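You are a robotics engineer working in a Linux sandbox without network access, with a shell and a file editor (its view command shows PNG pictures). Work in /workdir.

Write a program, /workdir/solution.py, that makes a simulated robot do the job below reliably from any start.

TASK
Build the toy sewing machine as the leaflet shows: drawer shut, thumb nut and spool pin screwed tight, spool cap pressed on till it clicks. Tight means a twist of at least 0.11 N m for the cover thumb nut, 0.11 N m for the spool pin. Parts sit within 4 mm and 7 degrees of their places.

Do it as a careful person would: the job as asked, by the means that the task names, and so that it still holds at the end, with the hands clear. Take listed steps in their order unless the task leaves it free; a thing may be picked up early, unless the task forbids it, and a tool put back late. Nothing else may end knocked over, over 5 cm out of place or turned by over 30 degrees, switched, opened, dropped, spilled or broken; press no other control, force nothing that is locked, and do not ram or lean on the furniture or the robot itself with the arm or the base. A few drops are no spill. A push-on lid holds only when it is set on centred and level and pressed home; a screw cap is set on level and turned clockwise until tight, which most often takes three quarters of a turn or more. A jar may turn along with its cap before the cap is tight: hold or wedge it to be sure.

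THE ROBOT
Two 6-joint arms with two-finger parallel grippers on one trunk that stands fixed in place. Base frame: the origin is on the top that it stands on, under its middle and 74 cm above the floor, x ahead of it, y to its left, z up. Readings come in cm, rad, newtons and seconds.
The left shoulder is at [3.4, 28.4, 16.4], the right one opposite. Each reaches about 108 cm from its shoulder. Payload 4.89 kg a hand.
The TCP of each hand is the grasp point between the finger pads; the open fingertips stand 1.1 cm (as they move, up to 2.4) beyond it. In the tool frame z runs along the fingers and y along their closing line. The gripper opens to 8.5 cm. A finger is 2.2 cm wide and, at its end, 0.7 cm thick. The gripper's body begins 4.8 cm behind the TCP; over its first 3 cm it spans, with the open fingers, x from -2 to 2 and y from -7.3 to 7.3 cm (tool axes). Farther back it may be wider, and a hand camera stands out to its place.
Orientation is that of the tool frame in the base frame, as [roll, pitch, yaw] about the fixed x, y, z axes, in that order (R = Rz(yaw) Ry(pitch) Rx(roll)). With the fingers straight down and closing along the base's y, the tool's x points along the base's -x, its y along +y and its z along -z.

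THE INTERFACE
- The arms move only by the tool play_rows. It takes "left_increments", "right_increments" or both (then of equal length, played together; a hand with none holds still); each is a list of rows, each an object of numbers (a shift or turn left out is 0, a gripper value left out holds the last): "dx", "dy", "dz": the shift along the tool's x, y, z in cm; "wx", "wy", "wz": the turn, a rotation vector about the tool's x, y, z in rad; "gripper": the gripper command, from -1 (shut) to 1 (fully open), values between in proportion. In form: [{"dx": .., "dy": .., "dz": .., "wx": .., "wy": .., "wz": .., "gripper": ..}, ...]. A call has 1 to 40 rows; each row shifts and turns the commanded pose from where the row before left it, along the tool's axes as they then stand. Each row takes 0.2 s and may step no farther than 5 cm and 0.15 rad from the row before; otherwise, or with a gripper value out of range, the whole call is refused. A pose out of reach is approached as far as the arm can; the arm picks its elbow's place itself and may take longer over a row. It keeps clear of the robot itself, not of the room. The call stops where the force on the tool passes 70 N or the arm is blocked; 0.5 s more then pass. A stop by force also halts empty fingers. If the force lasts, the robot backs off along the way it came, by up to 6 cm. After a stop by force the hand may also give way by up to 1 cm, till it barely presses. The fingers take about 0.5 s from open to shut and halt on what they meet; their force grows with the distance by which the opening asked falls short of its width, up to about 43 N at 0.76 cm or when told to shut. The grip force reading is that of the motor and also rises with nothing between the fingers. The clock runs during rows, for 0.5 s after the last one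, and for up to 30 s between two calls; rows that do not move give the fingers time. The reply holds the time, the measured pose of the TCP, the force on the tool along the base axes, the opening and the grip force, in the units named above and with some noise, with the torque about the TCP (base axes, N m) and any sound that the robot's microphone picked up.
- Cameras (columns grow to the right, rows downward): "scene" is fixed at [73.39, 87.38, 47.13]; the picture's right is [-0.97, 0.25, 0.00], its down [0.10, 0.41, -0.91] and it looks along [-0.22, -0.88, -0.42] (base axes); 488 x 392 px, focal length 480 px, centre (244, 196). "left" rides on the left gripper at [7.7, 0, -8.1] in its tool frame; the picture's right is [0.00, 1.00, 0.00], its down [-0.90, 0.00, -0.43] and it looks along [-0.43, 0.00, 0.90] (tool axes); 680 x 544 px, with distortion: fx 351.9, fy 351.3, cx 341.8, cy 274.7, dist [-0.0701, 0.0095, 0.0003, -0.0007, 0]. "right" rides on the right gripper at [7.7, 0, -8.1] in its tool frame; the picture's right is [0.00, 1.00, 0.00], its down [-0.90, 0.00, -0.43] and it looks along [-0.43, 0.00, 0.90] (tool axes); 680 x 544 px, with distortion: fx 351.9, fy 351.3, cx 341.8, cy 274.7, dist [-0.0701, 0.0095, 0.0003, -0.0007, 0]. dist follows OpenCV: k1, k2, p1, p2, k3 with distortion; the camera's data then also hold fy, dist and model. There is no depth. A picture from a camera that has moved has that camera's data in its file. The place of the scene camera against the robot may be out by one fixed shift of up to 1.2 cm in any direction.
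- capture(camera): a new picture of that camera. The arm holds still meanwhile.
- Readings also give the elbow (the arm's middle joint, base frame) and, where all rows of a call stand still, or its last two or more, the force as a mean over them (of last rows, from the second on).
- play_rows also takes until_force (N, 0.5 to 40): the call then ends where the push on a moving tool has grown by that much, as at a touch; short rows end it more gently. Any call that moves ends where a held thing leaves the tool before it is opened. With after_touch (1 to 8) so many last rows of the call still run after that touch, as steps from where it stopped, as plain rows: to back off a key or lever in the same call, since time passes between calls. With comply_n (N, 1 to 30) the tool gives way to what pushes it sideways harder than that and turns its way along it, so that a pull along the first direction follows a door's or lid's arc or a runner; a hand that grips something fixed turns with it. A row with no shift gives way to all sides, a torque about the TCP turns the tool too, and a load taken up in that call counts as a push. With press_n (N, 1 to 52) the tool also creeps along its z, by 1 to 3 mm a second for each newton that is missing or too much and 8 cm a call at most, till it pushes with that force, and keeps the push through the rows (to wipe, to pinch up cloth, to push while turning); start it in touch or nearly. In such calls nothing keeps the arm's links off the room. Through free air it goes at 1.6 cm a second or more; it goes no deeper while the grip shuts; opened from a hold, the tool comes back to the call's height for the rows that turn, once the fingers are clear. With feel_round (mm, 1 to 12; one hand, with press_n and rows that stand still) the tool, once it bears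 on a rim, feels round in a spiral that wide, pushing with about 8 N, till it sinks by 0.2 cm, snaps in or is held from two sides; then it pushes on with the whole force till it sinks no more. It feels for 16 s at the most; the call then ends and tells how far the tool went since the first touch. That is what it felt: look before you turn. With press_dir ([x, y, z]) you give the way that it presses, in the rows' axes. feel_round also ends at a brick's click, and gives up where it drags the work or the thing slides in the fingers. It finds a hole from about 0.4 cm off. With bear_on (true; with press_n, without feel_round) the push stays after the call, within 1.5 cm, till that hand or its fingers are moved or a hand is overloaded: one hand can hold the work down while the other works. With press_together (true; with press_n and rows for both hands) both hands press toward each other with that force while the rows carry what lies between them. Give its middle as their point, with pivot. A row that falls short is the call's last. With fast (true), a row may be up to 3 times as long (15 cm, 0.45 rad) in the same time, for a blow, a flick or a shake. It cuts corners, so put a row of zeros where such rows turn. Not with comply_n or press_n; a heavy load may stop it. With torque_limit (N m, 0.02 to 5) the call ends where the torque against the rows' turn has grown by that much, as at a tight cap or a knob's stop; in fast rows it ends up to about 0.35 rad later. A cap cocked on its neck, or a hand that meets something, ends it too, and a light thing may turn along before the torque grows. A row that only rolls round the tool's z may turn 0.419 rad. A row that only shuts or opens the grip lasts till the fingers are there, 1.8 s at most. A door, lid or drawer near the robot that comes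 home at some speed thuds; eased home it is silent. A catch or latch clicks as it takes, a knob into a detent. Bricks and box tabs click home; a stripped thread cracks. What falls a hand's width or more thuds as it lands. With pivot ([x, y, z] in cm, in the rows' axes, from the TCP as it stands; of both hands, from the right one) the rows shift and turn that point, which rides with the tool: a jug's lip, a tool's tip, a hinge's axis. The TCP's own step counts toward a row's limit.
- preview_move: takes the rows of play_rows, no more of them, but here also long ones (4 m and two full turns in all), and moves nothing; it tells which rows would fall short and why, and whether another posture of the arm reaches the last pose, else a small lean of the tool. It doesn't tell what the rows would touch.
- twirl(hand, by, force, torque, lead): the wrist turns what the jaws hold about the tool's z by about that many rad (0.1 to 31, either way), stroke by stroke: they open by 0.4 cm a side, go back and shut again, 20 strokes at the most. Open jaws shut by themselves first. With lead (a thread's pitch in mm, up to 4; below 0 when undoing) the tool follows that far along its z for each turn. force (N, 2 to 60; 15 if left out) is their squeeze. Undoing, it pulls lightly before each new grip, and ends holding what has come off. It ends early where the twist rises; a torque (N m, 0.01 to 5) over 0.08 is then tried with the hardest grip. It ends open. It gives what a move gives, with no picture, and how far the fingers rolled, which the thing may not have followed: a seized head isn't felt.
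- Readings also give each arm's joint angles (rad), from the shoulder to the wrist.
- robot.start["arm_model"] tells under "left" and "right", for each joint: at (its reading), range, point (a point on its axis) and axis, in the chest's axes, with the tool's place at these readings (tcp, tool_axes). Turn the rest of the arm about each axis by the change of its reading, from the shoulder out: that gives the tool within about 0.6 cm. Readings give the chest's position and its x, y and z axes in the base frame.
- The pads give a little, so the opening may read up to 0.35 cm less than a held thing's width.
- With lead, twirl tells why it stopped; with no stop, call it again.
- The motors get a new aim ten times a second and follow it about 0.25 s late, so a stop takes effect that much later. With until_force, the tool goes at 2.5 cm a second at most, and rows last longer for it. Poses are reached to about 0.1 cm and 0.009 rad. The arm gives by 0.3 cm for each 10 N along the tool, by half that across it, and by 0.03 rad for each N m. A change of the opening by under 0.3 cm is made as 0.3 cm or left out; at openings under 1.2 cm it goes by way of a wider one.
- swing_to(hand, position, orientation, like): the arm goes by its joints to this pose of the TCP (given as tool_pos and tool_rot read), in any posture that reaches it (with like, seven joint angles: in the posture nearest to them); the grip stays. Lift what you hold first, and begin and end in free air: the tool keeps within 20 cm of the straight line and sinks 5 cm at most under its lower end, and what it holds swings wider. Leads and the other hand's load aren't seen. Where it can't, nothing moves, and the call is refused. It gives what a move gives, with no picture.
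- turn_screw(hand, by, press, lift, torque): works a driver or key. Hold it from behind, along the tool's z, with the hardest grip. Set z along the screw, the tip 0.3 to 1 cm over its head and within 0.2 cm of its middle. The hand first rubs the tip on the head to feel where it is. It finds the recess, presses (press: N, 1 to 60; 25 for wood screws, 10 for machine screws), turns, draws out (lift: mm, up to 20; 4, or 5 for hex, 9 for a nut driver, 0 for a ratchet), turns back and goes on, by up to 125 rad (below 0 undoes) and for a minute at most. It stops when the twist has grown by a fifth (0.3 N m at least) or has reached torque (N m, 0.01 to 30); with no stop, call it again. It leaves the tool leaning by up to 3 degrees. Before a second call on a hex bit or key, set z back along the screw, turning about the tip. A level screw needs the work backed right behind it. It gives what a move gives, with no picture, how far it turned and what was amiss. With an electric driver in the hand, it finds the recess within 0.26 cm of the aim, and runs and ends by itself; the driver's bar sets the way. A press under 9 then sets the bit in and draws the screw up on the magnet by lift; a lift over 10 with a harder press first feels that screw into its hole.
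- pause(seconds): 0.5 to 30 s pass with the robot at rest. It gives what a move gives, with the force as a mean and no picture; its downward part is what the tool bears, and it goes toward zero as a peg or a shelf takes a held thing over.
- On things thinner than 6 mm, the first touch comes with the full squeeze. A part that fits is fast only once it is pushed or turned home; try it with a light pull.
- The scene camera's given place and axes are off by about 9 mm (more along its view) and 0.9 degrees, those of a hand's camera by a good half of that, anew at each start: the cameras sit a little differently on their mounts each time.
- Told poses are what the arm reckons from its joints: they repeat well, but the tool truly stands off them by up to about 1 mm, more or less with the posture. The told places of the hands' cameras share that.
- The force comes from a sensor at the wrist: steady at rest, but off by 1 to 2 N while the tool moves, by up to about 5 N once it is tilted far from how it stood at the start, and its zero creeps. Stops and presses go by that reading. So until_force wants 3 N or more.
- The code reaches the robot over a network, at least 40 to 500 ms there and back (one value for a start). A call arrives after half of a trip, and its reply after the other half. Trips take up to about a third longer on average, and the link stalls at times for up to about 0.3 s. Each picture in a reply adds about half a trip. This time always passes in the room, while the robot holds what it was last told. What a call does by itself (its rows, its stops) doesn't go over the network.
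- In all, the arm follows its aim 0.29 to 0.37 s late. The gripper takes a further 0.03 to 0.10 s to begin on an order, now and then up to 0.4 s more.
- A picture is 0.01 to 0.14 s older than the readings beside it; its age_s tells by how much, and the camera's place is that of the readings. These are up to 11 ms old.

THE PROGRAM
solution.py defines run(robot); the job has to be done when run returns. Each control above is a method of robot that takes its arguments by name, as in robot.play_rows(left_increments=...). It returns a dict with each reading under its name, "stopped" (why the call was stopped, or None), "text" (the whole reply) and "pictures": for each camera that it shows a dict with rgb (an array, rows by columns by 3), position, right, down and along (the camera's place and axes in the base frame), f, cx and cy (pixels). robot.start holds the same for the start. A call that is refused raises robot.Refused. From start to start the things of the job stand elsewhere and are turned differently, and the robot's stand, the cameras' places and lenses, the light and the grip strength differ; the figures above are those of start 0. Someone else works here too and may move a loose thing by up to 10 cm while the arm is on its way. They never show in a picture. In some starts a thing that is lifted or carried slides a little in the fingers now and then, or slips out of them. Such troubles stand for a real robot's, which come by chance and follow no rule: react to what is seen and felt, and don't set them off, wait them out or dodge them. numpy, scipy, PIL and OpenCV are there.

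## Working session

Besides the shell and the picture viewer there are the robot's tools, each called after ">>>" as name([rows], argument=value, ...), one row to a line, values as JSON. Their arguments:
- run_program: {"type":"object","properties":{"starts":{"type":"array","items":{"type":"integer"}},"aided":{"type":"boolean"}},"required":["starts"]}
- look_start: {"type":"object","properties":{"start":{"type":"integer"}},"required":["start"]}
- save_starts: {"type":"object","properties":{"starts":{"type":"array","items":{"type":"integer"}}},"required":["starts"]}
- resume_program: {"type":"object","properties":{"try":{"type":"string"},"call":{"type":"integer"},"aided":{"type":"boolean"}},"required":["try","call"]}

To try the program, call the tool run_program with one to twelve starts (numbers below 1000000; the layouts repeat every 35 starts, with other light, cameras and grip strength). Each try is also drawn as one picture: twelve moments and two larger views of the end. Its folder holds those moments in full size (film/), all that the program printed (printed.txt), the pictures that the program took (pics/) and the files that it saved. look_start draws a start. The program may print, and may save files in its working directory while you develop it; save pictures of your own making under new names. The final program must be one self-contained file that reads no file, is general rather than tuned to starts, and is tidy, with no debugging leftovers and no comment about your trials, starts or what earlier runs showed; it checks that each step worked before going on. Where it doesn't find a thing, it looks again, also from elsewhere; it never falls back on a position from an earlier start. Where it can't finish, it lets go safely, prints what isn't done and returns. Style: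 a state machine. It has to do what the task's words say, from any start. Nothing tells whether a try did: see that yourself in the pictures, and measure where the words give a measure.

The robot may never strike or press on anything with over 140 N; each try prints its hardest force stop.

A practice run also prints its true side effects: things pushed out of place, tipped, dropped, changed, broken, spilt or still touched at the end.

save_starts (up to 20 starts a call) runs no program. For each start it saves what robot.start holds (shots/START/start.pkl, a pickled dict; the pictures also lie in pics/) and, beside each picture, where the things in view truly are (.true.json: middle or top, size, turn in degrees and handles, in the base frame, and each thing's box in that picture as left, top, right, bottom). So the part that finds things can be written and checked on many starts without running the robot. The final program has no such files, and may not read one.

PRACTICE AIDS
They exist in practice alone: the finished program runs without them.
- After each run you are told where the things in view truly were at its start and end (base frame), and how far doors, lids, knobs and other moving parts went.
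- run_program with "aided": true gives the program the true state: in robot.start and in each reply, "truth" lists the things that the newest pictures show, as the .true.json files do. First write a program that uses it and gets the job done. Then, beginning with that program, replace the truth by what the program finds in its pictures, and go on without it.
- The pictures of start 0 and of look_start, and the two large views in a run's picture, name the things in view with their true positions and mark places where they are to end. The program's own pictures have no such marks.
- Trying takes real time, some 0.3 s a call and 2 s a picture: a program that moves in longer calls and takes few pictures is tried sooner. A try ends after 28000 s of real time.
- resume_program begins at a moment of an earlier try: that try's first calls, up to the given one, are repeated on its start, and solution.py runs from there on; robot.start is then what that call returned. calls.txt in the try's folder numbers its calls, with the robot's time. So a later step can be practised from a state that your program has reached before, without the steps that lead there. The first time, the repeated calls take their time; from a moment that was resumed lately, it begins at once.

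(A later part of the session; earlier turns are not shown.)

```bash
cd /workdir && cat dev/src/80_job.py | head -520
```

```text
# -------------------------------------------------------------------- the job

class Job:
    """The state machine.  Each state is a method that returns the next one."""

    SURVEY = [(52, 31, 30, -1.57), (46, 6, 30, -0.5), (42, 31, 30, 0.3), (50, 31, 30, 1.57),
              (62, 29, 30, 2.6), (60, 7, 30, 2.55), (47, 26, 33, 2.9, -0.3)]
    MOST_TRIES = 10
    TIGHT = 0.16    # N m

    def __init__(self, robot):
        self.rig = Rig(robot)
        self.room = Room(self.rig)
        self.bodies = self.room.bodies
        self.seated, self.fastened = [], set()
        self.part = self.plan = self.holder = None
        self.failed, self.tries = [], 0

    def run(self, state=None):
        state = state or self.survey
        while state:
            dbg_state(self, state)
            try:
                state = state()
            except (Trouble, self.rig.robot.Refused) as trouble:
                print(f'{self.part.name if self.part else "survey"}: {trouble}')
                dbg('TROUBLE', trouble)
                self.tries += 1
                state = self.recover if self.tries < self.MOST_TRIES else self.finish

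    # ---- helpers

    @property
    def body(self):
        return self.bodies[self.part.name]

    @property
    def machine(self):
        return [self.bodies[name] for name in ('base', *self.seated)]

    @property
    def way(self):
        return self.bodies['base'].pose[:3, :3] @ self.part.way

    @property
    def others(self):
        return self.room.without(self.part.name)

    def seat(self):
        """Where the part belongs, as its host now stands."""
        frame = self.bodies[self.part.host].pose
        if self.part.host in PARTS:
            frame = frame @ inv(PARTS[self.part.host].seat)
        return self.part.nearest(frame @ self.part.seat, self.body.pose)

    def offset(self):
        """How far the part stands out from its seat, how far aside, and how far it is turned."""
        self.room.without()
        seat = self.seat()
        miss = self.body.centre - Body(self.part.shape, seat).centre
        return miss @ self.way, norm(np.cross(miss, self.way)), self.part.apart(seat, self.body.pose)[1]

    def guided(self):
        """Whether the part has entered what leads it to its seat."""
        out, aside, turned = self.offset()
        return -0.4 < out < self.part.depth - 0.3 and aside < 0.35 and turned < 0.12

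    def tool_for(self, frame, above=0.0):
        """The tool's pose that puts the held part at a pose, or so far short of it."""
        return shifted(frame, above * self.way) @ inv(self.room.loads[self.plan.hand][1])

    def note_held(self, frame):
        self.room.loads[self.plan.hand] = self.part.name, inv(self.rig.tool(self.plan.hand)) @ frame

    def holds(self):
        return abs(self.rig.gap(self.plan.hand) - self.plan.grip.width + 0.1) < 0.4

    def overview(self):
        views = []
        for hand in HANDS:
            self.room.park(hand)
            self.room.shape_hand(hand, OPEN)
        for hand in HANDS:
            for place in self.SURVEY:
                with contextlib.suppress(Trouble):
                    self.room.go(hand, stance(hand, *place), still=0)
                    views.append(self.rig.look(hand))
            self.room.park(hand)
        return views

    def study(self, body, count):
        """Close views of a body from several sides."""
        views, near = [], 11 + body.shape.reach / 2
        for _ in range(count):
            views += self.room.look(thinned(body.skin, body.shape.reach / 3), views, away=(near, near + 8))
        return views

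    def look_round(self, place, count):
        """Views from high up of what lies round a place."""
        views, free = [], [hand for hand in HANDS if hand not in self.room.loads]
        for _ in range(count):
            views += self.room.look(place * [1, 1, 0] + 10 * ring(8) + 2 * EZ, views, free, (28, 36), (0.9, 1.3))
        return views

    def track_machine(self, views):
        """Follow the base, which is loose, with all that is on it.  Gives how far it has moved."""
        base, others = self.bodies['base'], self.room.without('base')
        poses, support, _ = refine(BASE, base.pose[None], views, others, give=LEVEL)
        for enough, shifts, turns in ((0.4, [0, -1, 1], [0, -0.1, 0.1]),
                                      (0.3, spread(-10, 10, 2.5), spread(-0.6, 0.6, 0.2))):
            if support.max() < enough:
                views = views + self.look_round(base.centre, 1)
                guesses = nudged(base.pose, grid(shifts, shifts, [0], [0], [0], turns))
                guesses = refine(BASE, guesses, views, others, (24, 18, 12, 8), LEVEL)[0]
                poses, support, _ = refine(BASE, np.vstack([poses, guesses]), views, others, give=LEVEL)
        dbg('machine', support.max(), twist_between(base.pose, poses[np.argmax(support)])[[0, 1, 5]])
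        if support.max() < 0.25:
            raise Trouble('the base is not to be seen')
        move, before = poses[np.argmax(support)] @ inv(base.pose), base.skin
        for body in self.machine:
            body.pose = move @ body.pose
        return norm(base.skin - before).max()

    def reach_out(self, choices):
        """Take shut fingers to the first of these poses that can be reached.  Gives the hand."""
        for hand, tool in choices:
            with contextlib.suppress(Trouble):
                self.room.shape_hand(hand, 0)
                self.room.go(hand, tool)
                return hand
        return None

    def point_at(self, point, push, stroke, *names):
        """Set shut fingertips before a point on one of the named bodies, ready to push.  Gives the hand."""
        hand = self.reach_out(touches(self.room, HANDS, point[None], push, stroke, names))
        if not hand:
            raise Trouble('no way to push it')
        return hand

    # ---- states: finding

    def survey(self):
        """Find the mat, the base and the parts, and set the cameras right."""
        views, mounts = self.overview(), list(self.rig.mounts.values())
        mat, base = find_mat_and_base(views, mounts)
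        if edge_support(BASE, base.pose[None], views)[0][0] < 0.3:
            raise Trouble('the base is not to be seen')
        self.bodies.update(mat=mat, base=base, holders=Body(HOLDERS, mat.pose), leaflet=find_leaflet(views, mat)[0])
        clutter = find_clutter(views, mat, [self.bodies['leaflet']])
        if clutter:
            self.bodies['clutter'] = clutter
        search = Search(views, list(PARTS), self.bodies)
        for part in PARTS.values():
            if part.home is not None:
                search.consider(part.name, (mat.pose @ part.home)[None], rivals=False, reach=0.3)
        self.bodies.update(search.scan(*mat.pose[:3, 3] + [[-33, -53, 0.3], [25, 53, 13]], (2, 4, 8)))
        dbg('missing', set(PARTS) - set(self.bodies))
        for hand in HANDS:
            close = []
            for _ in range(4):
                close += self.room.look(thinned(base.skin, 2.5), close, [hand], (16, 24))
            views += close
        adjust([([mat, self.bodies['holders']], LEVEL), ([base], LEVEL)], views,
               self.room.without('mat', 'holders', 'base'), (5, 4, 3, 2, 2), mounts)
        dbg('mounts', *mounts, base.pose[:3, 3])
        return self.next_part

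    def next_part(self):
        self.part = next((part for name, part in PARTS.items() if name not in self.seated), None)
        self.plan, self.failed, self.tries = None, [], 0
        if not self.part:
            return self.finish
        return self.square_arm if self.part.name == 'pin' else self.locate

    def locate(self):
        """Look closely at the part where it was last seen."""
        if self.part.name not in self.bodies:
            return self.search
        views = self.study(self.body, 3)
        if not views:
            raise Trouble('no view of it')
        frame, score = best_fit(self.part, self.body.pose[None], views, self.others, reach=0.35)
        dbg('located', score, *map(float, self.part.apart(frame, self.body.pose)), frame[:3, 3], 'tilt', np.degrees(np.arccos(min(1, frame[2, 2]))))
        if score < 0.2:
            return self.search
        self.body.pose = frame
        return self.choose_grip

    def search(self):
        """The part has moved: look round its last place, then all over the table."""
        self.tries += 1
        if self.tries >= self.MOST_TRIES:
            return self.finish
        found, names = {}, [self.part.name]
        if self.part.name in self.bodies:
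            place = self.bodies.pop(self.part.name).centre * [1, 1, 0]
            found = Search(self.look_round(place, 4), names, self.bodies).scan(
                place + [-15, -15, 0.3], place + [15, 15, 20], (3, 6))
        if not found:
            corners = self.bodies['mat'].pose[:3, 3] + [[-33, -60, 0.3], [25, 60, 13]]
            found = Search(self.overview(), names, self.bodies).scan(*corners, (4, 8, 16))
        self.bodies.update(found)
        return self.locate

    # ---- states: moving a part

    def choose_grip(self):
        plan = Planner(self.room, self.part, self.seated, self.failed).plan(self.seat())
        if not plan:
            raise Trouble('no way to move it')
        dbg('plan', plan.hand, plan.final, plan.cost, plan.grip.cost, plan.grip.width, plan.opening, *[(f @ plan.grip.tool)[:3, [0, 2]].T.ravel() for f in (plan.start, plan.end)])
        self.plan = plan
        return self.carry if self.room.loads else self.pick

    def pick(self):
        rig, plan, hand = self.rig, self.plan, self.plan.hand
        self.failed.append(plan)
        self.room.shape_hand(hand, plan.opening)
        self.room.go(hand, backed(plan.start @ plan.grip.tool, STANDOFF))
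        support, seen = edge_support(self.part.shape, plan.start[None], [rig.look(hand)], self.others, blur=2.5)
        dbg('before pick', support, seen, rig.gap(hand))
        if support[0] < 0.2 and seen[0] > 25:
            raise Trouble('it has moved')
        if (rig.slide(hand, backed(plan.start @ plan.grip.tool, 0.5), 0.3, still=0, until_force=8)
                or rig.slide(hand, plan.start @ plan.grip.tool, 0.2, until_force=8)):
            raise Trouble('the fingers met something')
        meant, before = inv(plan.grip.tool), inv(rig.tool(hand)) @ plan.start
        rig.grip(hand, 0)
        dbg('gripped', rig.gap(hand), rig.force(hand), rig.reading[f'{hand}_grasp_force'])
        if not self.holds():
            raise Trouble('it is not between the fingers')
        self.room.loads[hand] = self.part.name, nudged(meant, twist_between(meant, before) * [1, 0, 1, 0, 1, 0])
        return self.insert if self.guided() and self.tries % 2 and plan.final else self.lift

    def lift(self):
        """Raise the part, or draw it out if it is in or on something."""
        hand, others, skin = self.plan.hand, self.others, self.body.skin[::2]
        out, aside, turned = self.offset()
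        if out < self.part.depth and aside < 0.6 and turned < 0.3:
            stopped = (self.rig.slide(hand, self.tool_for(self.seat(), out + 0.3), 0.1, until_force=8)
                       or self.rig.slide(hand, self.tool_for(self.seat(), self.part.depth + HOVER), 0.3, until_force=8))
        else:
            sunk = self.bodies['holders'].distance(skin, 1) < -0.25
            way = self.body.pose[:3, 2] if sunk.mean() > 0.03 and self.part.plugged else EZ
            lengths = spread(2.5, 15, 0.5)
            room = self.room.clearance(skin + lengths[:, None, None] * way, 0, others)
            length = lengths[np.argmax(room > min(0.9, room.max() - 0.01))]
            stopped = self.rig.slide(hand, shifted(self.rig.aims[hand], way * length), 0.5, still=0, until_force=15)
        if stopped or not self.holds():
            raise Trouble('it did not come away')
        return self.choose_grip if self.tries else self.carry

    def carry(self):
        self.room.go(self.plan.hand, self.tool_for(shifted(self.plan.end, self.plan.path)))
        if not self.holds():
            raise Trouble('it slipped on the way')
        return self.align

    def align(self):
        """See from two sides how the part sits in the fingers and where its seat is."""
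        plan, part, hand = self.plan, self.part, self.plan.hand
        others, views = self.others, [self.rig.look(hand)]
        points = thinned(self.body.skin, 1.0)
        near = np.min([body.distance(points, 9) for body in (self.machine if plan.final else others)], 0)
        for _ in range(2 if plan.final else 1):
            views += self.room.look(points[near < near.min() + 3], views, [other(hand)], (13, 26), (0.15, 0.9))
        views[0] = self.rig.look(hand)
        self.room.without()
        drift = self.track_machine(views) if plan.final else 0
        expected = self.body.pose
        guesses = np.array([expected, *[hunt(part.shape, expected[None], views, others, r)[0] for r in (0.2, 0.5)]])
        poses, support, _ = refine(part.shape, guesses, views, others, (5, 4, 3, 2))
        dbg('held', support, len(views))
        if support.max() < 0.2 or not self.holds():
            raise Trouble('it is not to be seen in the fingers')
        self.body.pose = part.nearest(poses[np.argmax(support + [0.03, 0, 0])], expected)
        groups = [([self.body], (0.2, 0.2, 0.2, 0.1, 0.1, 0.1))]
        if plan.final:
            host = self.bodies[part.host]
            groups.append(([b for b in self.machine if b is not host or part.host == 'base'], LEVEL))
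            if part.host != 'base':
                groups.append(([host], LOOSE))
        moved = [body for bodies, _ in groups for body in bodies]
        adjust(groups, views, [body for body in others if body not in moved], (8, 5, 4, 3, 2, 2))
        dbg('aligned: in tool', twist_between(*inv(self.rig.tool(hand)) @ [expected, self.body.pose]))
        self.note_held(self.body.pose)
        shift, angle = part.apart(expected, self.body.pose)
        if drift > 0.8 or shift > 0.3 or angle > 0.1:
            raise Trouble('it has slid in the fingers, or its seat has moved')
        if not plan.final:
            return self.set_down
        return self.hook if part.name == 'cover' else self.insert if self.way[2] > 0.5 else self.steady

    def set_down(self):
        hand = self.plan.hand
        self.rig.slide(hand, self.tool_for(shifted(self.plan.end, 0.4 * EZ)), 0.3)
        self.rig.slide(hand, self.tool_for(self.plan.end), 0.1, until_force=5)
        self.let_go()
        return self.locate

    # ---- states: fitting a part

    def steady(self):
        """Hold the base down with the free hand, since the part comes from the side."""
        ends = [self.tool_for(self.seat(), above) for above in (self.part.short, self.part.depth + HOVER)]
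        spots = grid([-4.5, -2, 0.5], spread(-9, 9, 1.5), [3.4])
        self.holder = self.reach_out(touches(
            self.room, [other(self.plan.hand)], put(self.bodies['base'].pose, spots), -EZ, -0.6, (), ends,
            0.12 * np.abs(spots[:, 1] - self.part.seat[1, 3] / 2)))
        if self.holder:
            self.rig.slide(self.holder, shifted(self.rig.aims[self.holder], (0.1 - HOVER) * EZ), 0.2, until_force=5)
            self.rig.press(self.holder, -EZ, 20, 8, bear_on=True)
            dbg('steadied', put(inv(self.bodies['base'].pose), self.rig.tool(self.holder)[None, :3, 3]), self.rig.force(self.holder))
        return self.insert

    def hook(self):
        """Start the cover on the arm's stud and the base's rod.

        The arm droops until it is clamped, so its stud leans away from the rod.  The cover is
        tipped on to the stud, draws it upright, and only then comes down on the rod.
        """
        stud, rod = put(self.bodies['arm'].pose, STUD_TOP)[0], put(self.bodies['base'].pose, ROD_TOP)[0]
        span, apart = ROD_TOP[0, 1] - STUD_TOP[0, 1], (rod - stud) * [1, 1, 0]
        level = np.array([np.cross(unit(apart), EZ), unit(apart), EZ]).T
        mouth = put(inv(self.part.seat), STUD_TOP)[0] * [1, 1, 0]
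        tip, drawn = (rod[2] - stud[2] + 0.65) / span, stud + apart - span * unit(apart)
        for place, height, angle in ((stud, 0.7, tip), (stud, 0.3, tip), (stud, -0.45, tip), (drawn, -0.42, tip),
                                     (drawn, -0.5, tip / 2), (drawn, -0.65, 0)):
            frame = pose(place + height * EZ, level @ rot(angle * EX)) @ pose(-mouth)
            stopped = self.rig.slide(self.plan.hand, self.tool_for(frame), 0.08, until_force=5)
            dbg('hook', height, angle, norm(apart), np.array(self.offset()), self.rig.force(self.plan.hand))
            if stopped:
                raise Trouble('it does not go on the studs')
        return self.insert

    def advance(self, above, step):
        """Lead the part along the way to its seat until it is so far short of it.  Gives whether it got there."""
        if self.offset()[0] > above + 0.12:
            self.rig.slide(self.plan.hand, self.tool_for(self.seat(), above), step, until_force=5)
            dbg('advance', above, np.array(self.offset()), self.rig.force(self.plan.hand))
        if not self.holds():
            raise Trouble('it slipped at its seat')
        return self.offset()[0] < max(above + 0.22, 0.36)

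    def feel(self):
        """Feel round for the seat.  If the part sinks, that tells where it truly is in the fingers."""
        hand, before = self.plan.hand, self.offset()[0]
        self.rig.press(hand, -self.way, 5, 3, feel_round=2.5)
        dbg('felt', np.array(self.offset()), self.rig.force(hand))
        if self.offset()[0] > before - 0.2:
            raise Trouble('it does not go into its seat')
        skin = self.body.skin
        tip = put(inv(self.body.pose), skin[skin @ self.way < min(skin @ self.way) + 0.3]).mean(0)
        miss = (put(self.seat(), tip[None]) - put(self.body.pose, tip[None]))[0]
        self.note_held(shifted(self.body.pose, miss - self.way * (miss @ self.way)))

    def insert(self):
        part = self.part
        for above, step in ((part.depth + 0.7, 0.3), (part.depth + 0.3, 0.15), (part.depth - 0.6, 0.1),
                            (1.1, 0.35), (0, 0.12)):
            above = max(above, part.short)
            if not self.advance(above, step):
                self.feel()
        if self.offset()[0] > part.short + 0.36 and not self.advance(part.short, 0.1):
            raise Trouble('it sticks short of its seat')
        return {'screw': self.screw, 'click': self.click}.get(part.finish, self.release)

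    def screw(self):
        """Turn the part down its thread until the twist is enough, and try that once more."""
        rig, hand = self.rig, self.plan.hand
        self.room.park(other(hand))
        self.room.without()
        self.room.loads.pop(hand)
        rig.grip(hand, self.plan.grip.width + LET_GO)
        seat, tool = self.seat(), rig.aims[hand]
        axis = seat[:3, 2] * np.sign(seat[:3, 2] @ tool[:3, 2])
        place = seat[:3, 3] + axis * (axis @ (tool - seat)[:3, 3])
        rig.slide(hand, pose(place, swing(tool[:3, 2], axis) @ tool[:3, :3]), 0.1)
        tight = 0
        for _ in range(7):
            stopped = rig.call('twirl', hand=hand, by=25, force=25, torque=self.TIGHT, lead=1.5)
            rig.reckon(hand, rig.tool(hand))
            dbg('twirled', (rig.tool(hand) - tool)[:3, 3], rig.force(hand))
            tight = tight + 1 if 'torque asked' in (stopped or '') else 0
            if tight == 2:
                self.fastened.add(self.part.name)
                break
        self.body.pose = seat
        return self.release

    def click(self):
        self.rig.press(self.plan.hand, -self.way, 25, 12)
        dbg('pressed', np.array(self.offset()), self.rig.force(self.plan.hand))
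        if self.rig.clicked():
            self.fastened.add(self.part.name)
        return self.release

    def let_go(self):
        hand = self.plan.hand
        self.room.without()
        self.room.loads.pop(hand, None)
        self.rig.grip(hand, max(self.plan.grip.width + LET_GO, self.rig.gap(hand)))
        self.rig.slide(hand, backed(self.rig.tool(hand), STANDOFF), 0.8)
        self.unhand_base()

    def unhand_base(self):
        if self.holder:
            self.rig.slide(self.holder, shifted(self.rig.tool(self.holder), STANDOFF * EZ), 0.4)
        self.holder = None

    def release(self):
        self.let_go()
        if self.part.finish == 'click' and self.part.name not in self.fastened:
            return self.press
        return self.push if self.part.finish == 'shut' else self.check

    def outermost(self):
        """The middle of the part's face that looks away from its seat."""
        skin = self.body.skin
        return skin[skin @ self.way > max(skin @ self.way) - 0.1].mean(0)

    def push(self):
        """Slide the part the rest of its way with the fingertips."""
        left = self.offset()[0]
        hand = self.point_at(self.outermost(), -self.way, left, self.part.name)
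        start = shifted(self.rig.aims[hand], -HOVER * self.way)
        if not self.rig.slide(hand, shifted(start, -self.way * (left - 0.4)), 0.25, still=0, until_force=4):
            self.rig.slide(hand, shifted(start, -self.way * (left + 0.2)), 0.06, until_force=4)
        dbg('pushed', left, (start - self.rig.tool(hand))[:3, 3] @ self.way, self.rig.force(hand))
        self.body.pose = self.seat()
        self.rig.slide(hand, shifted(self.rig.tool(hand), 2 * self.way), 0.6)
        return self.check

    def press(self):
        """Press on the part with the fingertips, harder each time, until it clicks."""
        hand = self.point_at(self.outermost(), -self.way, 0.3, self.part.name)
        self.rig.slide(hand, shifted(self.rig.aims[hand], -HOVER * self.way), 0.15, until_force=4)
        for force in (35, 52):
            self.rig.press(hand, -self.way, force, 12)
            dbg('fingertip press', self.rig.force(hand))
            if self.rig.clicked():
                break
        self.fastened.add(self.part.name)
        self.rig.slide(hand, shifted(self.rig.tool(hand), 2.5 * self.way), 0.3)
        return self.check

    def square_arm(self):
        """The arm has play on the pillar: set its head square over the base before the pin clamps it."""
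        arm, base = self.bodies['arm'], self.bodies['base']
        upper = [self.bodies[name] for name in ('arm', 'shaft', 'cover', 'nut')]
        for _ in range(4):
            views = self.study(arm, 2)
            self.track_machine(views)
            lower = [body for body in self.machine if body not in upper]
            adjust([(lower, LEVEL), *[([body], LOOSE) for body in upper]], views,
                   self.room.without('base', *self.seated), (10, 7, 5, 3, 2, 2))
            miss = put(inv(base.pose) @ arm.pose, ARM_HEAD)[0, 0]
            dbg('arm head', miss)
            if abs(miss) < 0.13:
                break
            side = np.sign(miss) * base.pose[:3, 0]
            hand = self.point_at(put(arm.pose, ARM_HEAD)[0] + side * arm.shape.hi[0], -side, abs(miss), 'arm')
            start = self.rig.aims[hand]
            self.rig.slide(hand, shifted(start, -side * (HOVER + abs(miss))), 0.1, until_force=5)
            self.rig.slide(hand, start, 0.5)
        return self.locate

    def check(self):
        """See that the part sits in its seat."""
        views = self.study(self.body, 2)
        self.track_machine(views)
        shape, others = self.part.shape, self.others
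        guided = shifted(self.seat(), spread(-0.12, self.part.depth, 0.06)[:, None] * self.way)
        guided = guided[[np.argmax(edge_support(shape, guided, views, others, blur=1.5)[0])]]
        fits = [refine(shape, guided, views, others, (3, 2, 2), GUIDED),
                refine(shape, hunt(shape, np.array([self.body.pose, *guided]), views, others, 0.3), views, others)]
        poses, support, _ = map(np.concatenate, zip(*fits))
        self.body.pose = poses[np.argmax(support * [1.2, 1, 1])]
        dbg('check', support, *self.offset())
        if support.max() < 0.2 or not self.guided() or self.offset()[0] > 0.28:
            raise Trouble('it is not in its seat')
        if self.part.finish in ('screw', 'click') and self.part.name not in self.fastened:
            raise Trouble('it is not fast')
        self.seated.append(self.part.name)
        return self.next_part

    # ---- states: trouble and the end

    def recover(self):
        if not self.part:
            return self.survey
        self.unhand_base()
        if self.room.loads and self.holds():
            return self.lift
        if self.plan:
            self.let_go()
        self.plan = None
        return self.locate

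    def finish(self):
        for hand in HANDS:
            with contextlib.suppress(Trouble):
                self.room.park(hand)
        missing = [name for name in PARTS if name not in self.seated]
        print('Not done: ' + ', '.join(missing) if missing else 'The sewing machine is built.')


def run(robot):
    Job(robot).run()
```

```bash
cd /workdir && cat dev/src/40_hand.py dev/src/60_room.py
```

```text
# ------------------------------------------------------------ hands and arms

HANDS = ('left', 'right')
OPEN = 8.5
CAMERA_PLACE, CAMERA_LEAN = np.array([7.7, 0, -8.1]), 0.445
DOWN = np.diag([-1.0, 1, -1])


def finger_tip(gap):
    """How far the fingertips stand beyond the TCP at an opening."""
    return np.sqrt(5.75 ** 2 - (gap / 2 - 0.57) ** 2) - 3.3


def pad_boxes(gap):
    tip = finger_tip(gap)
    return [Box((-1.1, 1.1), (s * gap / 2, s * (gap / 2 + 0.75)), (tip - 3.75, tip), 'dark') for s in (-1, 1)]


def hand_shape(gap):
    return _hand_shape(round(float(gap) * 20) / 20)


@functools.lru_cache(None)
def _hand_shape(gap):
    tip, face = finger_tip(gap), gap / 2
    links = [(0.75, face + 0.7, face + 1.35, tip - 3.8, tip - 0.6), (0.75, face, face + 2.0, tip - 4.3, tip - 3.6),
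             (1.4, face + 0.2, face + 3.1, tip - 6.5, tip - 4.3), (1.4, 2.5, 5.8 + 0.33 * face, -9.6, tip - 6.5)]
    for t in (0, 0.25, 0.5, 0.75):
        y, z = (1 - t) * np.array([face + 0.75, tip - 4.45]) + t * np.array([1.32, -7.75])
        links.append((1.95, y - 0.6, y + 0.6, z - 0.9, z + 0.6))
    boxes = [Box((-x, x), (s * y0, s * y1), (z0, z1), 'dark') for x, y0, y1, z0, z1 in links for s in (-1, 1)]
    return Shape(*pad_boxes(gap), *boxes,
                 Box((-2, 2), (-3.8, 3.8), (-8.2, -6.2), 'dark'), peg(0, 0, 3.85, -16, -7.9, 'dark'),
                 Box((-5.9, -3), (-1.9, 1.9), (-12.2, -7.8), 'dark'),
                 Box((3, 7), (-0.8, 0.8), (-12.6, -9.4), 'dark'),
                 Box((6.4, 10.2), (-1.6, 1.6), (-11.3, -7.5), 'dark'), step=0.55)


def thinned(points, cell):
    """About one of the points in each cell of that size, the outermost."""
    points = points[np.argsort(-norm(points - points.mean(0)))]
    return points[np.unique(np.floor(points / cell), axis=0, return_index=True)[1]]


@functools.lru_cache(None)
def hand_probes(shape, rough):
    """Points on a hand and how much room each wants beyond itself."""
    skin, tip = shape.skin, shape.hi[2]
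    low, high = skin[:, 2] > tip - 0.01, skin[:, 2] < tip - 6.6
    cells = (1.2, 2.5, 5) if rough else (0.05, 0.7, 1.5)
    groups = [thinned(skin[which], cell) for which, cell in zip((low, ~low & ~high, high), cells)]
    return np.vstack([np.c_[points, np.full(len(points), margin)] for points, margin in zip(groups, (0, 0.1, 0.7))])


def hand_balls(gap):
    """Balls that enclose a hand beyond its arm's own: centres and radii."""
    sides = [(0, s * y, z, r) for s in (-1, 1)
             for y, z, r in ((4, -7.5, 3.6), (gap / 2 + 1, -3.5, 2.6), (gap / 2 + 0.4, 0, 2.2))]
    return np.array([(8.3, 0, -9.4, 3), (5, 0, -11, 2), (-4.2, 0, -10, 3.1), *sides])


class Arm:
    """Joint angles and the room that an arm takes, for its elbow-up posture."""

    RADII = np.repeat([5.7, 6.3, 4.6, 4.4, 4.2, 4.2], [10, 3, 10, 4, 4, 5])

    def __init__(self, model, chest):
        self.side = np.sign(model['point'][0][1])
        self.mirror = np.array([1, self.side, 1])
        points = (np.array(model['point']) + chest) * self.mirror
        across = np.array([np.sin(model['at'][0]), np.cos(model['at'][0]), 0])
        self.foot = points[0]
        self.offsets = (points[[1, 3, 5]] - self.foot) @ across
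        self.upper = norm(np.cross(points[3] - points[1], across))
        self.fore = norm(points[4] - points[3])
        reach = (np.array(model['tcp']) + chest) * self.mirror - points[5]
        self.hand = abs(reach @ (model['axis'][6] * self.mirror))
        self.wrist = np.sqrt(reach @ reach - self.hand ** 2)
        self.limits = np.array(model['range'])[[0, 1, 3, 4, 5, 6]] + [0.06, -0.06]
        self.limits[2] = 0.35, 2.6
        self.limits[3] = -0.2, 3.1
        self.limits[4] = 0.3, np.pi - 0.3

    def posture(self, tools):
        """For tool poses: joint angles, centres of the arm's balls, and which can be reached."""
        x, z = tools[:, :3, 0] * self.mirror, tools[:, :3, 2] * self.mirror
        flange = tools[:, :3, 3] * self.mirror - self.hand * z - self.foot
        away = np.hypot(flange[:, 0], flange[:, 1])
        pan = np.arcsin(np.clip(self.offsets[2] / away, -1, 1)) - np.arctan2(flange[:, 1], flange[:, 0])
        out, across = np.c_[np.cos(pan), -np.sin(pan), 0 * pan], np.c_[np.sin(pan), np.cos(pan), 0 * pan]
        link = unit(np.cross(z, across))
        wrist = flange - self.wrist * link
        far, high = dot(wrist, out), wrist[:, 2]
        cosine = (far ** 2 + high ** 2 - self.upper ** 2 - self.fore ** 2) / (2 * self.upper * self.fore)
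        bend = np.arccos(np.clip(cosine, -1, 1))
        lean = np.arctan2(far, high) - np.arctan2(self.fore * np.sin(bend), self.upper + self.fore * np.cos(bend))
        joints = np.c_[pan, lean, bend, lean + bend + np.arctan2(link[:, 2], dot(link, out)),
                       np.arccos(np.clip(-dot(z, across), -1, 1)),
                       np.arctan2(dot(np.cross(link, x), z), -dot(link, x))]
        elbow = self.upper * (out * np.sin(lean)[:, None] + EZ * np.cos(lean)[:, None])
        inner, outer, last = (across * offset for offset in self.offsets)
        links = [(inner, inner + elbow, 10), (1.1 * inner + elbow, outer + elbow, 3),
                 (outer + elbow, wrist - last + outer, 10), (wrist - 1.1 * last, wrist, 4),
                 (wrist - 2 * link, flange, 4), (flange - 2 * z, flange + 10 * z, 5)]
        balls = np.concatenate([np.linspace(a, b, n, axis=1) for a, b, n in links], 1)
        fits = ((joints > self.limits[:, 0]) & (joints < self.limits[:, 1])).all(1) & (away > 16)
        gaps = norm(balls[:, :8, None] - balls[:, None, 26:]) - self.RADII[:8, None] - self.RADII[26:]
        balls += self.foot
        off_trunk = np.maximum(balls[..., 1] - 14, balls[..., 0] - 12).min(1) > 0
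        return joints, balls * self.mirror, fits & off_trunk & (gaps.min((1, 2)) > 1.0)

    def between(self, start, end, step=4.5):
        """Tool poses, a row apart, that lead from start to end inside the wrist's range."""
        ends = np.array([start, end])
        joints = self.posture(ends)[0]
        leans = rotvec([swing(-EZ, tool[:3, 2]) for tool in ends])
        level = rot(-leans) @ ends[:, :3, :3] @ DOWN
        yaws = np.arctan2(level[:, 1, 0], level[:, 0, 0])
        yaws += 2 * np.pi * np.round((self.side * (joints[:, 5] - joints[:, 0]) - yaws) / (2 * np.pi))
        count = 1 + int(norm(end[:3, 3] - start[:3, 3]) / step)
        while True:
            place, lean, yaw = (np.linspace(*a, count + 1) for a in (ends[:, :3, 3], leans, yaws[:, None] * EZ))
            axes = rot(lean) @ rot(yaw) @ DOWN
            if norm(rotvec(inv(axes[:-1]) @ axes[1:])).max() < min(0.14, 0.1 * step):
                return pose(place, axes)[1:]
            count += 1


class Rig:
    """The robot's controls, in terms of poses and openings."""

    def __init__(self, robot):
        self.robot, self.reading = robot, robot.start
        self.arms = {h: Arm(robot.start['arm_model'][h], robot.start['chest position']) for h in HANDS}
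        self.mounts = {h: np.zeros(6) for h in HANDS}
        self.greys = {h: np.ones(3, np.float32) for h in HANDS}
        self.aims = {h: self.tool(h) for h in HANDS}

    def tool(self, hand):
        turn = Rotation.from_euler('xyz', self.reading[f'{hand}_tool_rot'])
        return pose(self.reading[f'{hand}_tool_pos'], turn.as_matrix())

    def gap(self, hand):
        return min(max(self.reading[f'{hand}_finger_gap'], 0), OPEN)

    def force(self, hand):
        return np.array(self.reading.get(f'{hand}_mean force', self.reading[f'{hand}_wrist_force']))

    def clicked(self):
        return any(sound in str(self.reading.get('heard')) for sound in ('snap', 'click'))

    def body(self, hand):
        return Body(hand_shape(self.gap(hand)), self.tool(hand))

    def call(self, control, **arguments):
        self.reading = getattr(self.robot, control)(**arguments)
        return self.reading['stopped']

    def follow(self, hand, tools, still=0, gap=None, **options):
        """Lead a hand through tool poses.  Gives why it stopped, or None."""
        tools = np.array([self.aims[hand], *tools])
        rows = [dict(zip(('dx', 'dy', 'dz', 'wx', 'wy', 'wz'), map(float, [*s[:3, 3], *rotvec(s[:3, :3])])))
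                for s in inv(tools[:-1]) @ tools[1:]] + [{} for _ in range(still)]
        if gap is not None:
            rows[0]['gripper'] = float(np.clip(2 * gap / OPEN - 1, -1, 1))
        for first in range(0, len(rows), 40):
            if self.call('play_rows', **{f'{hand}_increments': rows[first:first + 40]}, **options):
                break
        self.reckon(hand, tools[-1])
        return self.reading['stopped']

    def reckon(self, hand, meant):
        """Keep track of the commanded pose, round which the measured one scatters."""
        miss = twist_between(meant, self.tool(hand))
        strayed = self.reading['stopped'] or norm(miss * np.repeat([1, 15], 3)) > 0.2
        self.aims[hand] = nudged(meant, miss * (1 if strayed else 0.25))

    def press(self, hand, way, force, rows, **options):
        """Creep along a direction until the hand pushes with a force."""
        way = list(map(float, way @ self.aims[hand][:3, :3]))
        return self.follow(hand, [], still=rows, press_n=force, press_dir=way, **options)

    def slide(self, hand, end, step, still=2, **options):
        """Move a hand straight to a pose, by so much in each row."""
        start = self.aims[hand]
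        twist = twist_between(start, end)
        count = 1 + int(max(norm(twist[:3]) / step, norm(twist[3:]) / min(0.06, step / 5)))
        tools = nudged(start, np.linspace(0, 1, count + 1)[1:, None] * twist)
        return self.follow(hand, tools, still, **options)

    def grip(self, hand, gap):
        self.follow(hand, [], still=3, gap=gap)

    def look(self, hand):
        picture = self.robot.capture(camera=hand)['pictures'][hand]
        return View(picture, self.mounts[hand], self.greys[hand], [self.body(h) for h in HANDS])


# ------------------------------------------------------------- ways and views

class Trouble(Exception):
    """A step did not go as planned."""


def other(hand):
    return HANDS[1 - HANDS.index(hand)]


def stance(hand, x, y, z, yaw=0.0, lean=0.0):
    """A tool pose given for the left hand; the right hand takes its mirror image."""
    side = 1 if hand == 'left' else -1
    return pose([x, side * y, z], rot(-lean * EY) @ rot(side * yaw * EZ) @ DOWN)


class Room:
    """What stands where, and how the hands get about without touching it."""

    AMPLE = 2.0
    PARKED = (40, 31, 52)

    def __init__(self, rig):
        self.rig, self.bodies = rig, {}
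        self.loads = {}     # hand: (name, its pose in the tool)

    def without(self, *names):
        """The bodies but the named ones, with each load where its hand now has it."""
        for hand, (name, held) in self.loads.items():
            self.bodies[name].pose = self.rig.tool(hand) @ held
        return [body for name, body in self.bodies.items() if name not in names]

    def clearance(self, points, margins, bodies, table=0.0):
        """For each set of points, the room that it leaves to the table and the bodies."""
        room = np.minimum((points[..., 2] - margins).min(1) - table, self.AMPLE)
        limit = self.AMPLE + np.max(margins)
        lo, hi = points.min(1) - limit, points.max(1) + limit
        for body in bodies:
            corners = put(body.pose, grid(*zip(body.shape.lo, body.shape.hi)))
            near = ((lo < corners.max(0)) & (hi > corners.min(0))).all(1) & (room > -1)
            if near.any():
                room[near] = np.minimum(room[near], (body.distance(points[near], limit) - margins).min(1))
        return room

    def hand_room(self, tools, gap, bodies, table=0.0, rough=False):
        probes = hand_probes(hand_shape(gap), rough)
        return np.concatenate([self.clearance(put(some, probes[:, :3]), probes[:, 3], bodies, table)
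                               for some in np.array_split(tools, 1 + len(tools) * len(probes) // 100000)])

    def balls(self, hand, tools):
        joints, centres, fits = self.rig.arms[hand].posture(tools)
        extra = hand_balls(self.rig.gap(hand))
        return joints, np.hstack([centres, put(tools, extra[:, :3])]), np.r_[Arm.RADII, extra[:, 3]], fits

    def arm_room(self, hand, tools, bodies, beside=None):
        """The room that the arm leaves to the bodies and to the other arm, and its joint angles."""
        joints, centres, radii, fits = self.balls(hand, tools)
        room = self.clearance(centres[:, :len(Arm.RADII)], Arm.RADII, bodies)
        beside = self.rig.tool(other(hand)) if beside is None else beside
        _, far_centres, far_radii, _ = self.balls(other(hand), beside[None])
        for centre, radius in zip(far_centres[0], far_radii):
            room = np.minimum(room, (norm(centres - centre) - radii).min(1) - radius - 1.5)
        return np.where(fits, room, -9), joints

    def way_room(self, hand, tools):
        """The room along a way for the arm, the hand and what it holds."""
        name, held = self.loads.get(hand, (None, None))
        bodies = self.without(name)
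        arm, joints = self.arm_room(hand, tools, bodies)
        arm[1:][np.abs(np.diff(joints, axis=0)).max(1) > 0.6] = -9
        rooms = [arm, self.hand_room(tools, self.rig.gap(hand), bodies)]
        if name:
            rooms.append(self.clearance(put(tools @ held, thinned(SHAPES[name].skin, 0.6)), 0.1, bodies))
        return np.array(rooms)

    def detours(self, start, end):
        """Lists of corners from start to end, the plainest first."""
        def raised(tool, height):
            return shifted(tool, EZ * max(height - tool[2, 3], 0))

        yield [end]
        top = max(start[2, 3], end[2, 3])
        for height in top + np.array([0, 3, 6, 10, 15, 21, 28]):
            yield [raised(start, height), raised(end, height), end]
        dice = np.random.default_rng(0)
        for _ in range(25):
            place = (start[:3, 3] + end[:3, 3]) / 2 * EY + dice.uniform([42, -15, 22], [62, 15, 42])
            heights = np.minimum(np.array([start[2, 3], end[2, 3]]) + dice.uniform(3, 30, 2), place[2])
            yield [raised(start, heights[0]), pose(place, start[:3, :3]), pose(place, end[:3, :3]),
                   raised(end, heights[1]), end]

    def route(self, hand, end, least):
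        """Corners of a clear way to a tool pose, or None."""
        arm, start = self.rig.arms[hand], self.rig.tool(hand)
        ends = np.array([start, end])
        at_ends = np.hstack([self.way_room(hand, tool[None]) for tool in ends])
        if at_ends[0, 1] < min(0, at_ends[0, 0]):
            return None
        best = least, None
        for corners in self.detours(start, end):
            tools = np.vstack([arm.between(a, b, 1.5) for a, b in itertools.pairwise([start, *corners])])
            away = norm(tools[:, None, :3, 3] - ends[:, :3, 3])
            wanted = np.minimum((at_ends[:, None] - 0.15 + 0.3 * np.maximum(away - 5, 0)).min(-1), 1.3)
            room = self.way_room(hand, tools)
            worst = room[room < wanted].min(initial=self.AMPLE)
            if worst > best[0]:
                best = worst, corners
            if worst == self.AMPLE:
                break
        return best[1]

    def go(self, hand, end, still=2, ask=True):
        """Take a hand to a pose by a clear way.  If need be, ask the other hand to make way."""
        ask = ask and other(hand) not in self.loads
        corners = self.route(hand, end, 1.0 if ask else 0.1)
        if corners is None and ask:
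            with contextlib.suppress(Trouble):
                self.park(other(hand))
            corners = self.route(hand, end, 0.1)
        if corners is None:
            raise Trouble(f'no clear way for the {hand} hand')
        rows = []
        for a, b in itertools.pairwise([self.rig.aims[hand], *corners]):
            if norm(twist_between(a, b)) > 1e-4:
                rows += [*self.rig.arms[hand].between(a, b, 3.0 if hand in self.loads else 4.5), b]
        stopped = self.rig.follow(hand, rows, still=still)
        if stopped or norm(twist_between(self.rig.tool(hand), end) * np.repeat([1, 15], 3)) > 1.2:
            raise Trouble(f'the {hand} hand fell short: {stopped}')

    def yielded(self, hand):
        """Where a hand is once it has made way, if it may."""
        return self.rig.tool(hand) if hand in self.loads else stance(hand, *self.PARKED)

    def park(self, hand):
        parked = stance(hand, *self.PARKED)
        if norm(twist_between(self.rig.tool(hand), parked)) > 1:
            self.go(hand, parked, still=0, ask=False)

    def shape_hand(self, hand, gap):
        """Set an empty hand's opening, higher up if the fingers have no room for that."""
        if abs(gap - self.rig.gap(hand)) > 0.1:
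            tools = shifted(self.rig.tool(hand), spread(0, 18, 2)[:, None] * EZ)
            rooms = [self.hand_room(tools, each, self.without()) for each in spread(self.rig.gap(hand), gap, 1.5)]
            first = np.argmax(np.min(rooms, 0) > 0.6)
            if first:
                self.go(hand, tools[first], still=0)
            self.rig.grip(hand, gap)

    def viewpoints(self, hand, points, eyes, away, rise):
        """Tool poses that show points well and from another side than eyes did, with their worth.

        Away and rise are the spans of the camera's distance and of its angle above the level.
        """
        dice, count, target = np.random.default_rng(len(eyes)), 3000, points.mean(0)
        up, around = dice.uniform(*rise, count), dice.uniform(0, 2 * np.pi, count)
        side = np.c_[np.cos(up) * np.cos(around), np.cos(up) * np.sin(around), np.sin(up)]
        far = dice.uniform(*away, count)
        lean = np.cross(side, EZ) * dice.uniform(-1.1, 0.2, (count, 1)) + dice.normal(0, 0.15, (count, 3)) * [1, 1, 0]
        axes = rot(lean) @ rot(dice.uniform(-np.pi, np.pi, (count, 1)) * EZ) @ DOWN
        tools = pose(target + side * far[:, None], axes) @ pose(-CAMERA_PLACE)
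        local = put(inv(tools @ pose(CAMERA_PLACE, rot(-EY * CAMERA_LEAN))), points)
        high, wide = local[..., 0] / np.abs(local[..., 2]), np.abs(local[..., 1] / local[..., 2])
        framed = (local[..., 2] > 0) & (high < 0.68) & (wide < 0.85) & (high > np.where(wide < 0.3, -0.5, -0.1))
        worth = 2 * framed.mean(1) - 0.5 * dot(lean, lean) - 0.5 * np.log(far / away[0])
        balls = hand_balls(self.rig.gap(hand))
        worth -= 0.15 * np.maximum(5 - (put(tools, balls[:, :3])[..., 2] - balls[:, 3]).min(1), 0)
        if len(eyes):
            worth -= np.max(side @ unit(np.array(eyes) - target).T, 1).clip(0, 1) ** 2
        bodies = self.without()
        pick = np.argsort(-worth)[:1500]
        room, joints = self.arm_room(hand, tools[pick], bodies, self.yielded(other(hand)))
        turn = np.abs(joints - self.rig.arms[hand].posture(self.rig.tool(hand)[None])[0])
        worth[pick] -= 9 * (room < 1.2) + 0.04 * turn.sum(1) + 0.006 * norm(self.rig.tool(hand)[:3, 3] - target)
        pick = pick[np.argsort(-worth[pick])[:400]]
        worth[pick] -= 9 * (self.hand_room(tools[pick], self.rig.gap(hand), bodies, rough=True) < 1.8)
        pick = pick[np.argsort(-worth[pick])[:100]]
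        for gap in (self.rig.gap(hand), 2):
            worth[pick] -= 9 * (self.hand_room(tools[pick], gap, bodies) < 1.5)
        sights = np.repeat(target + side[pick] * far[pick, None], len(points), 0), np.tile(points, (len(pick), 1))
        seen = framed[pick].ravel()
        for body in bodies + [self.rig.body(other(hand))] * (other(hand) in self.loads):
            outside = np.tile(body.distance(points, 1) > 0.1, len(pick))
            seen &= ~(outside & body.shape.hides(*(put(inv(body.pose), p) for p in sights[::-1]), 0.1))
        worth[pick] += 2 * (seen.reshape(len(pick), -1) * 1.0 - framed[pick]).mean(1)
        return [(worth[i], hand, tools[i]) for i in pick[np.argsort(-worth[pick])[:4]] if worth[i] > -3]

    def look(self, points, views=(), hands=HANDS, away=(14, 22), rise=(0.55, 1.2)):
        """Picture points from another side than the views did.  Gives a list of that view, or of none."""
        eyes = [view.pose[:3, 3] for view in views]
        for spans in ((away, rise), ((away[1], 1.6 * away[1]), (rise[0], 1.5))):
            choices = [choice for hand in hands for choice in self.viewpoints(hand, points, eyes, *spans)]
            for _, hand, tool in sorted(choices, key=lambda choice: -choice[0]):
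                with contextlib.suppress(Trouble):
                    self.go(hand, tool)
                    return [self.rig.look(hand)]
                dbg('look: no way', hand)
        return []
```

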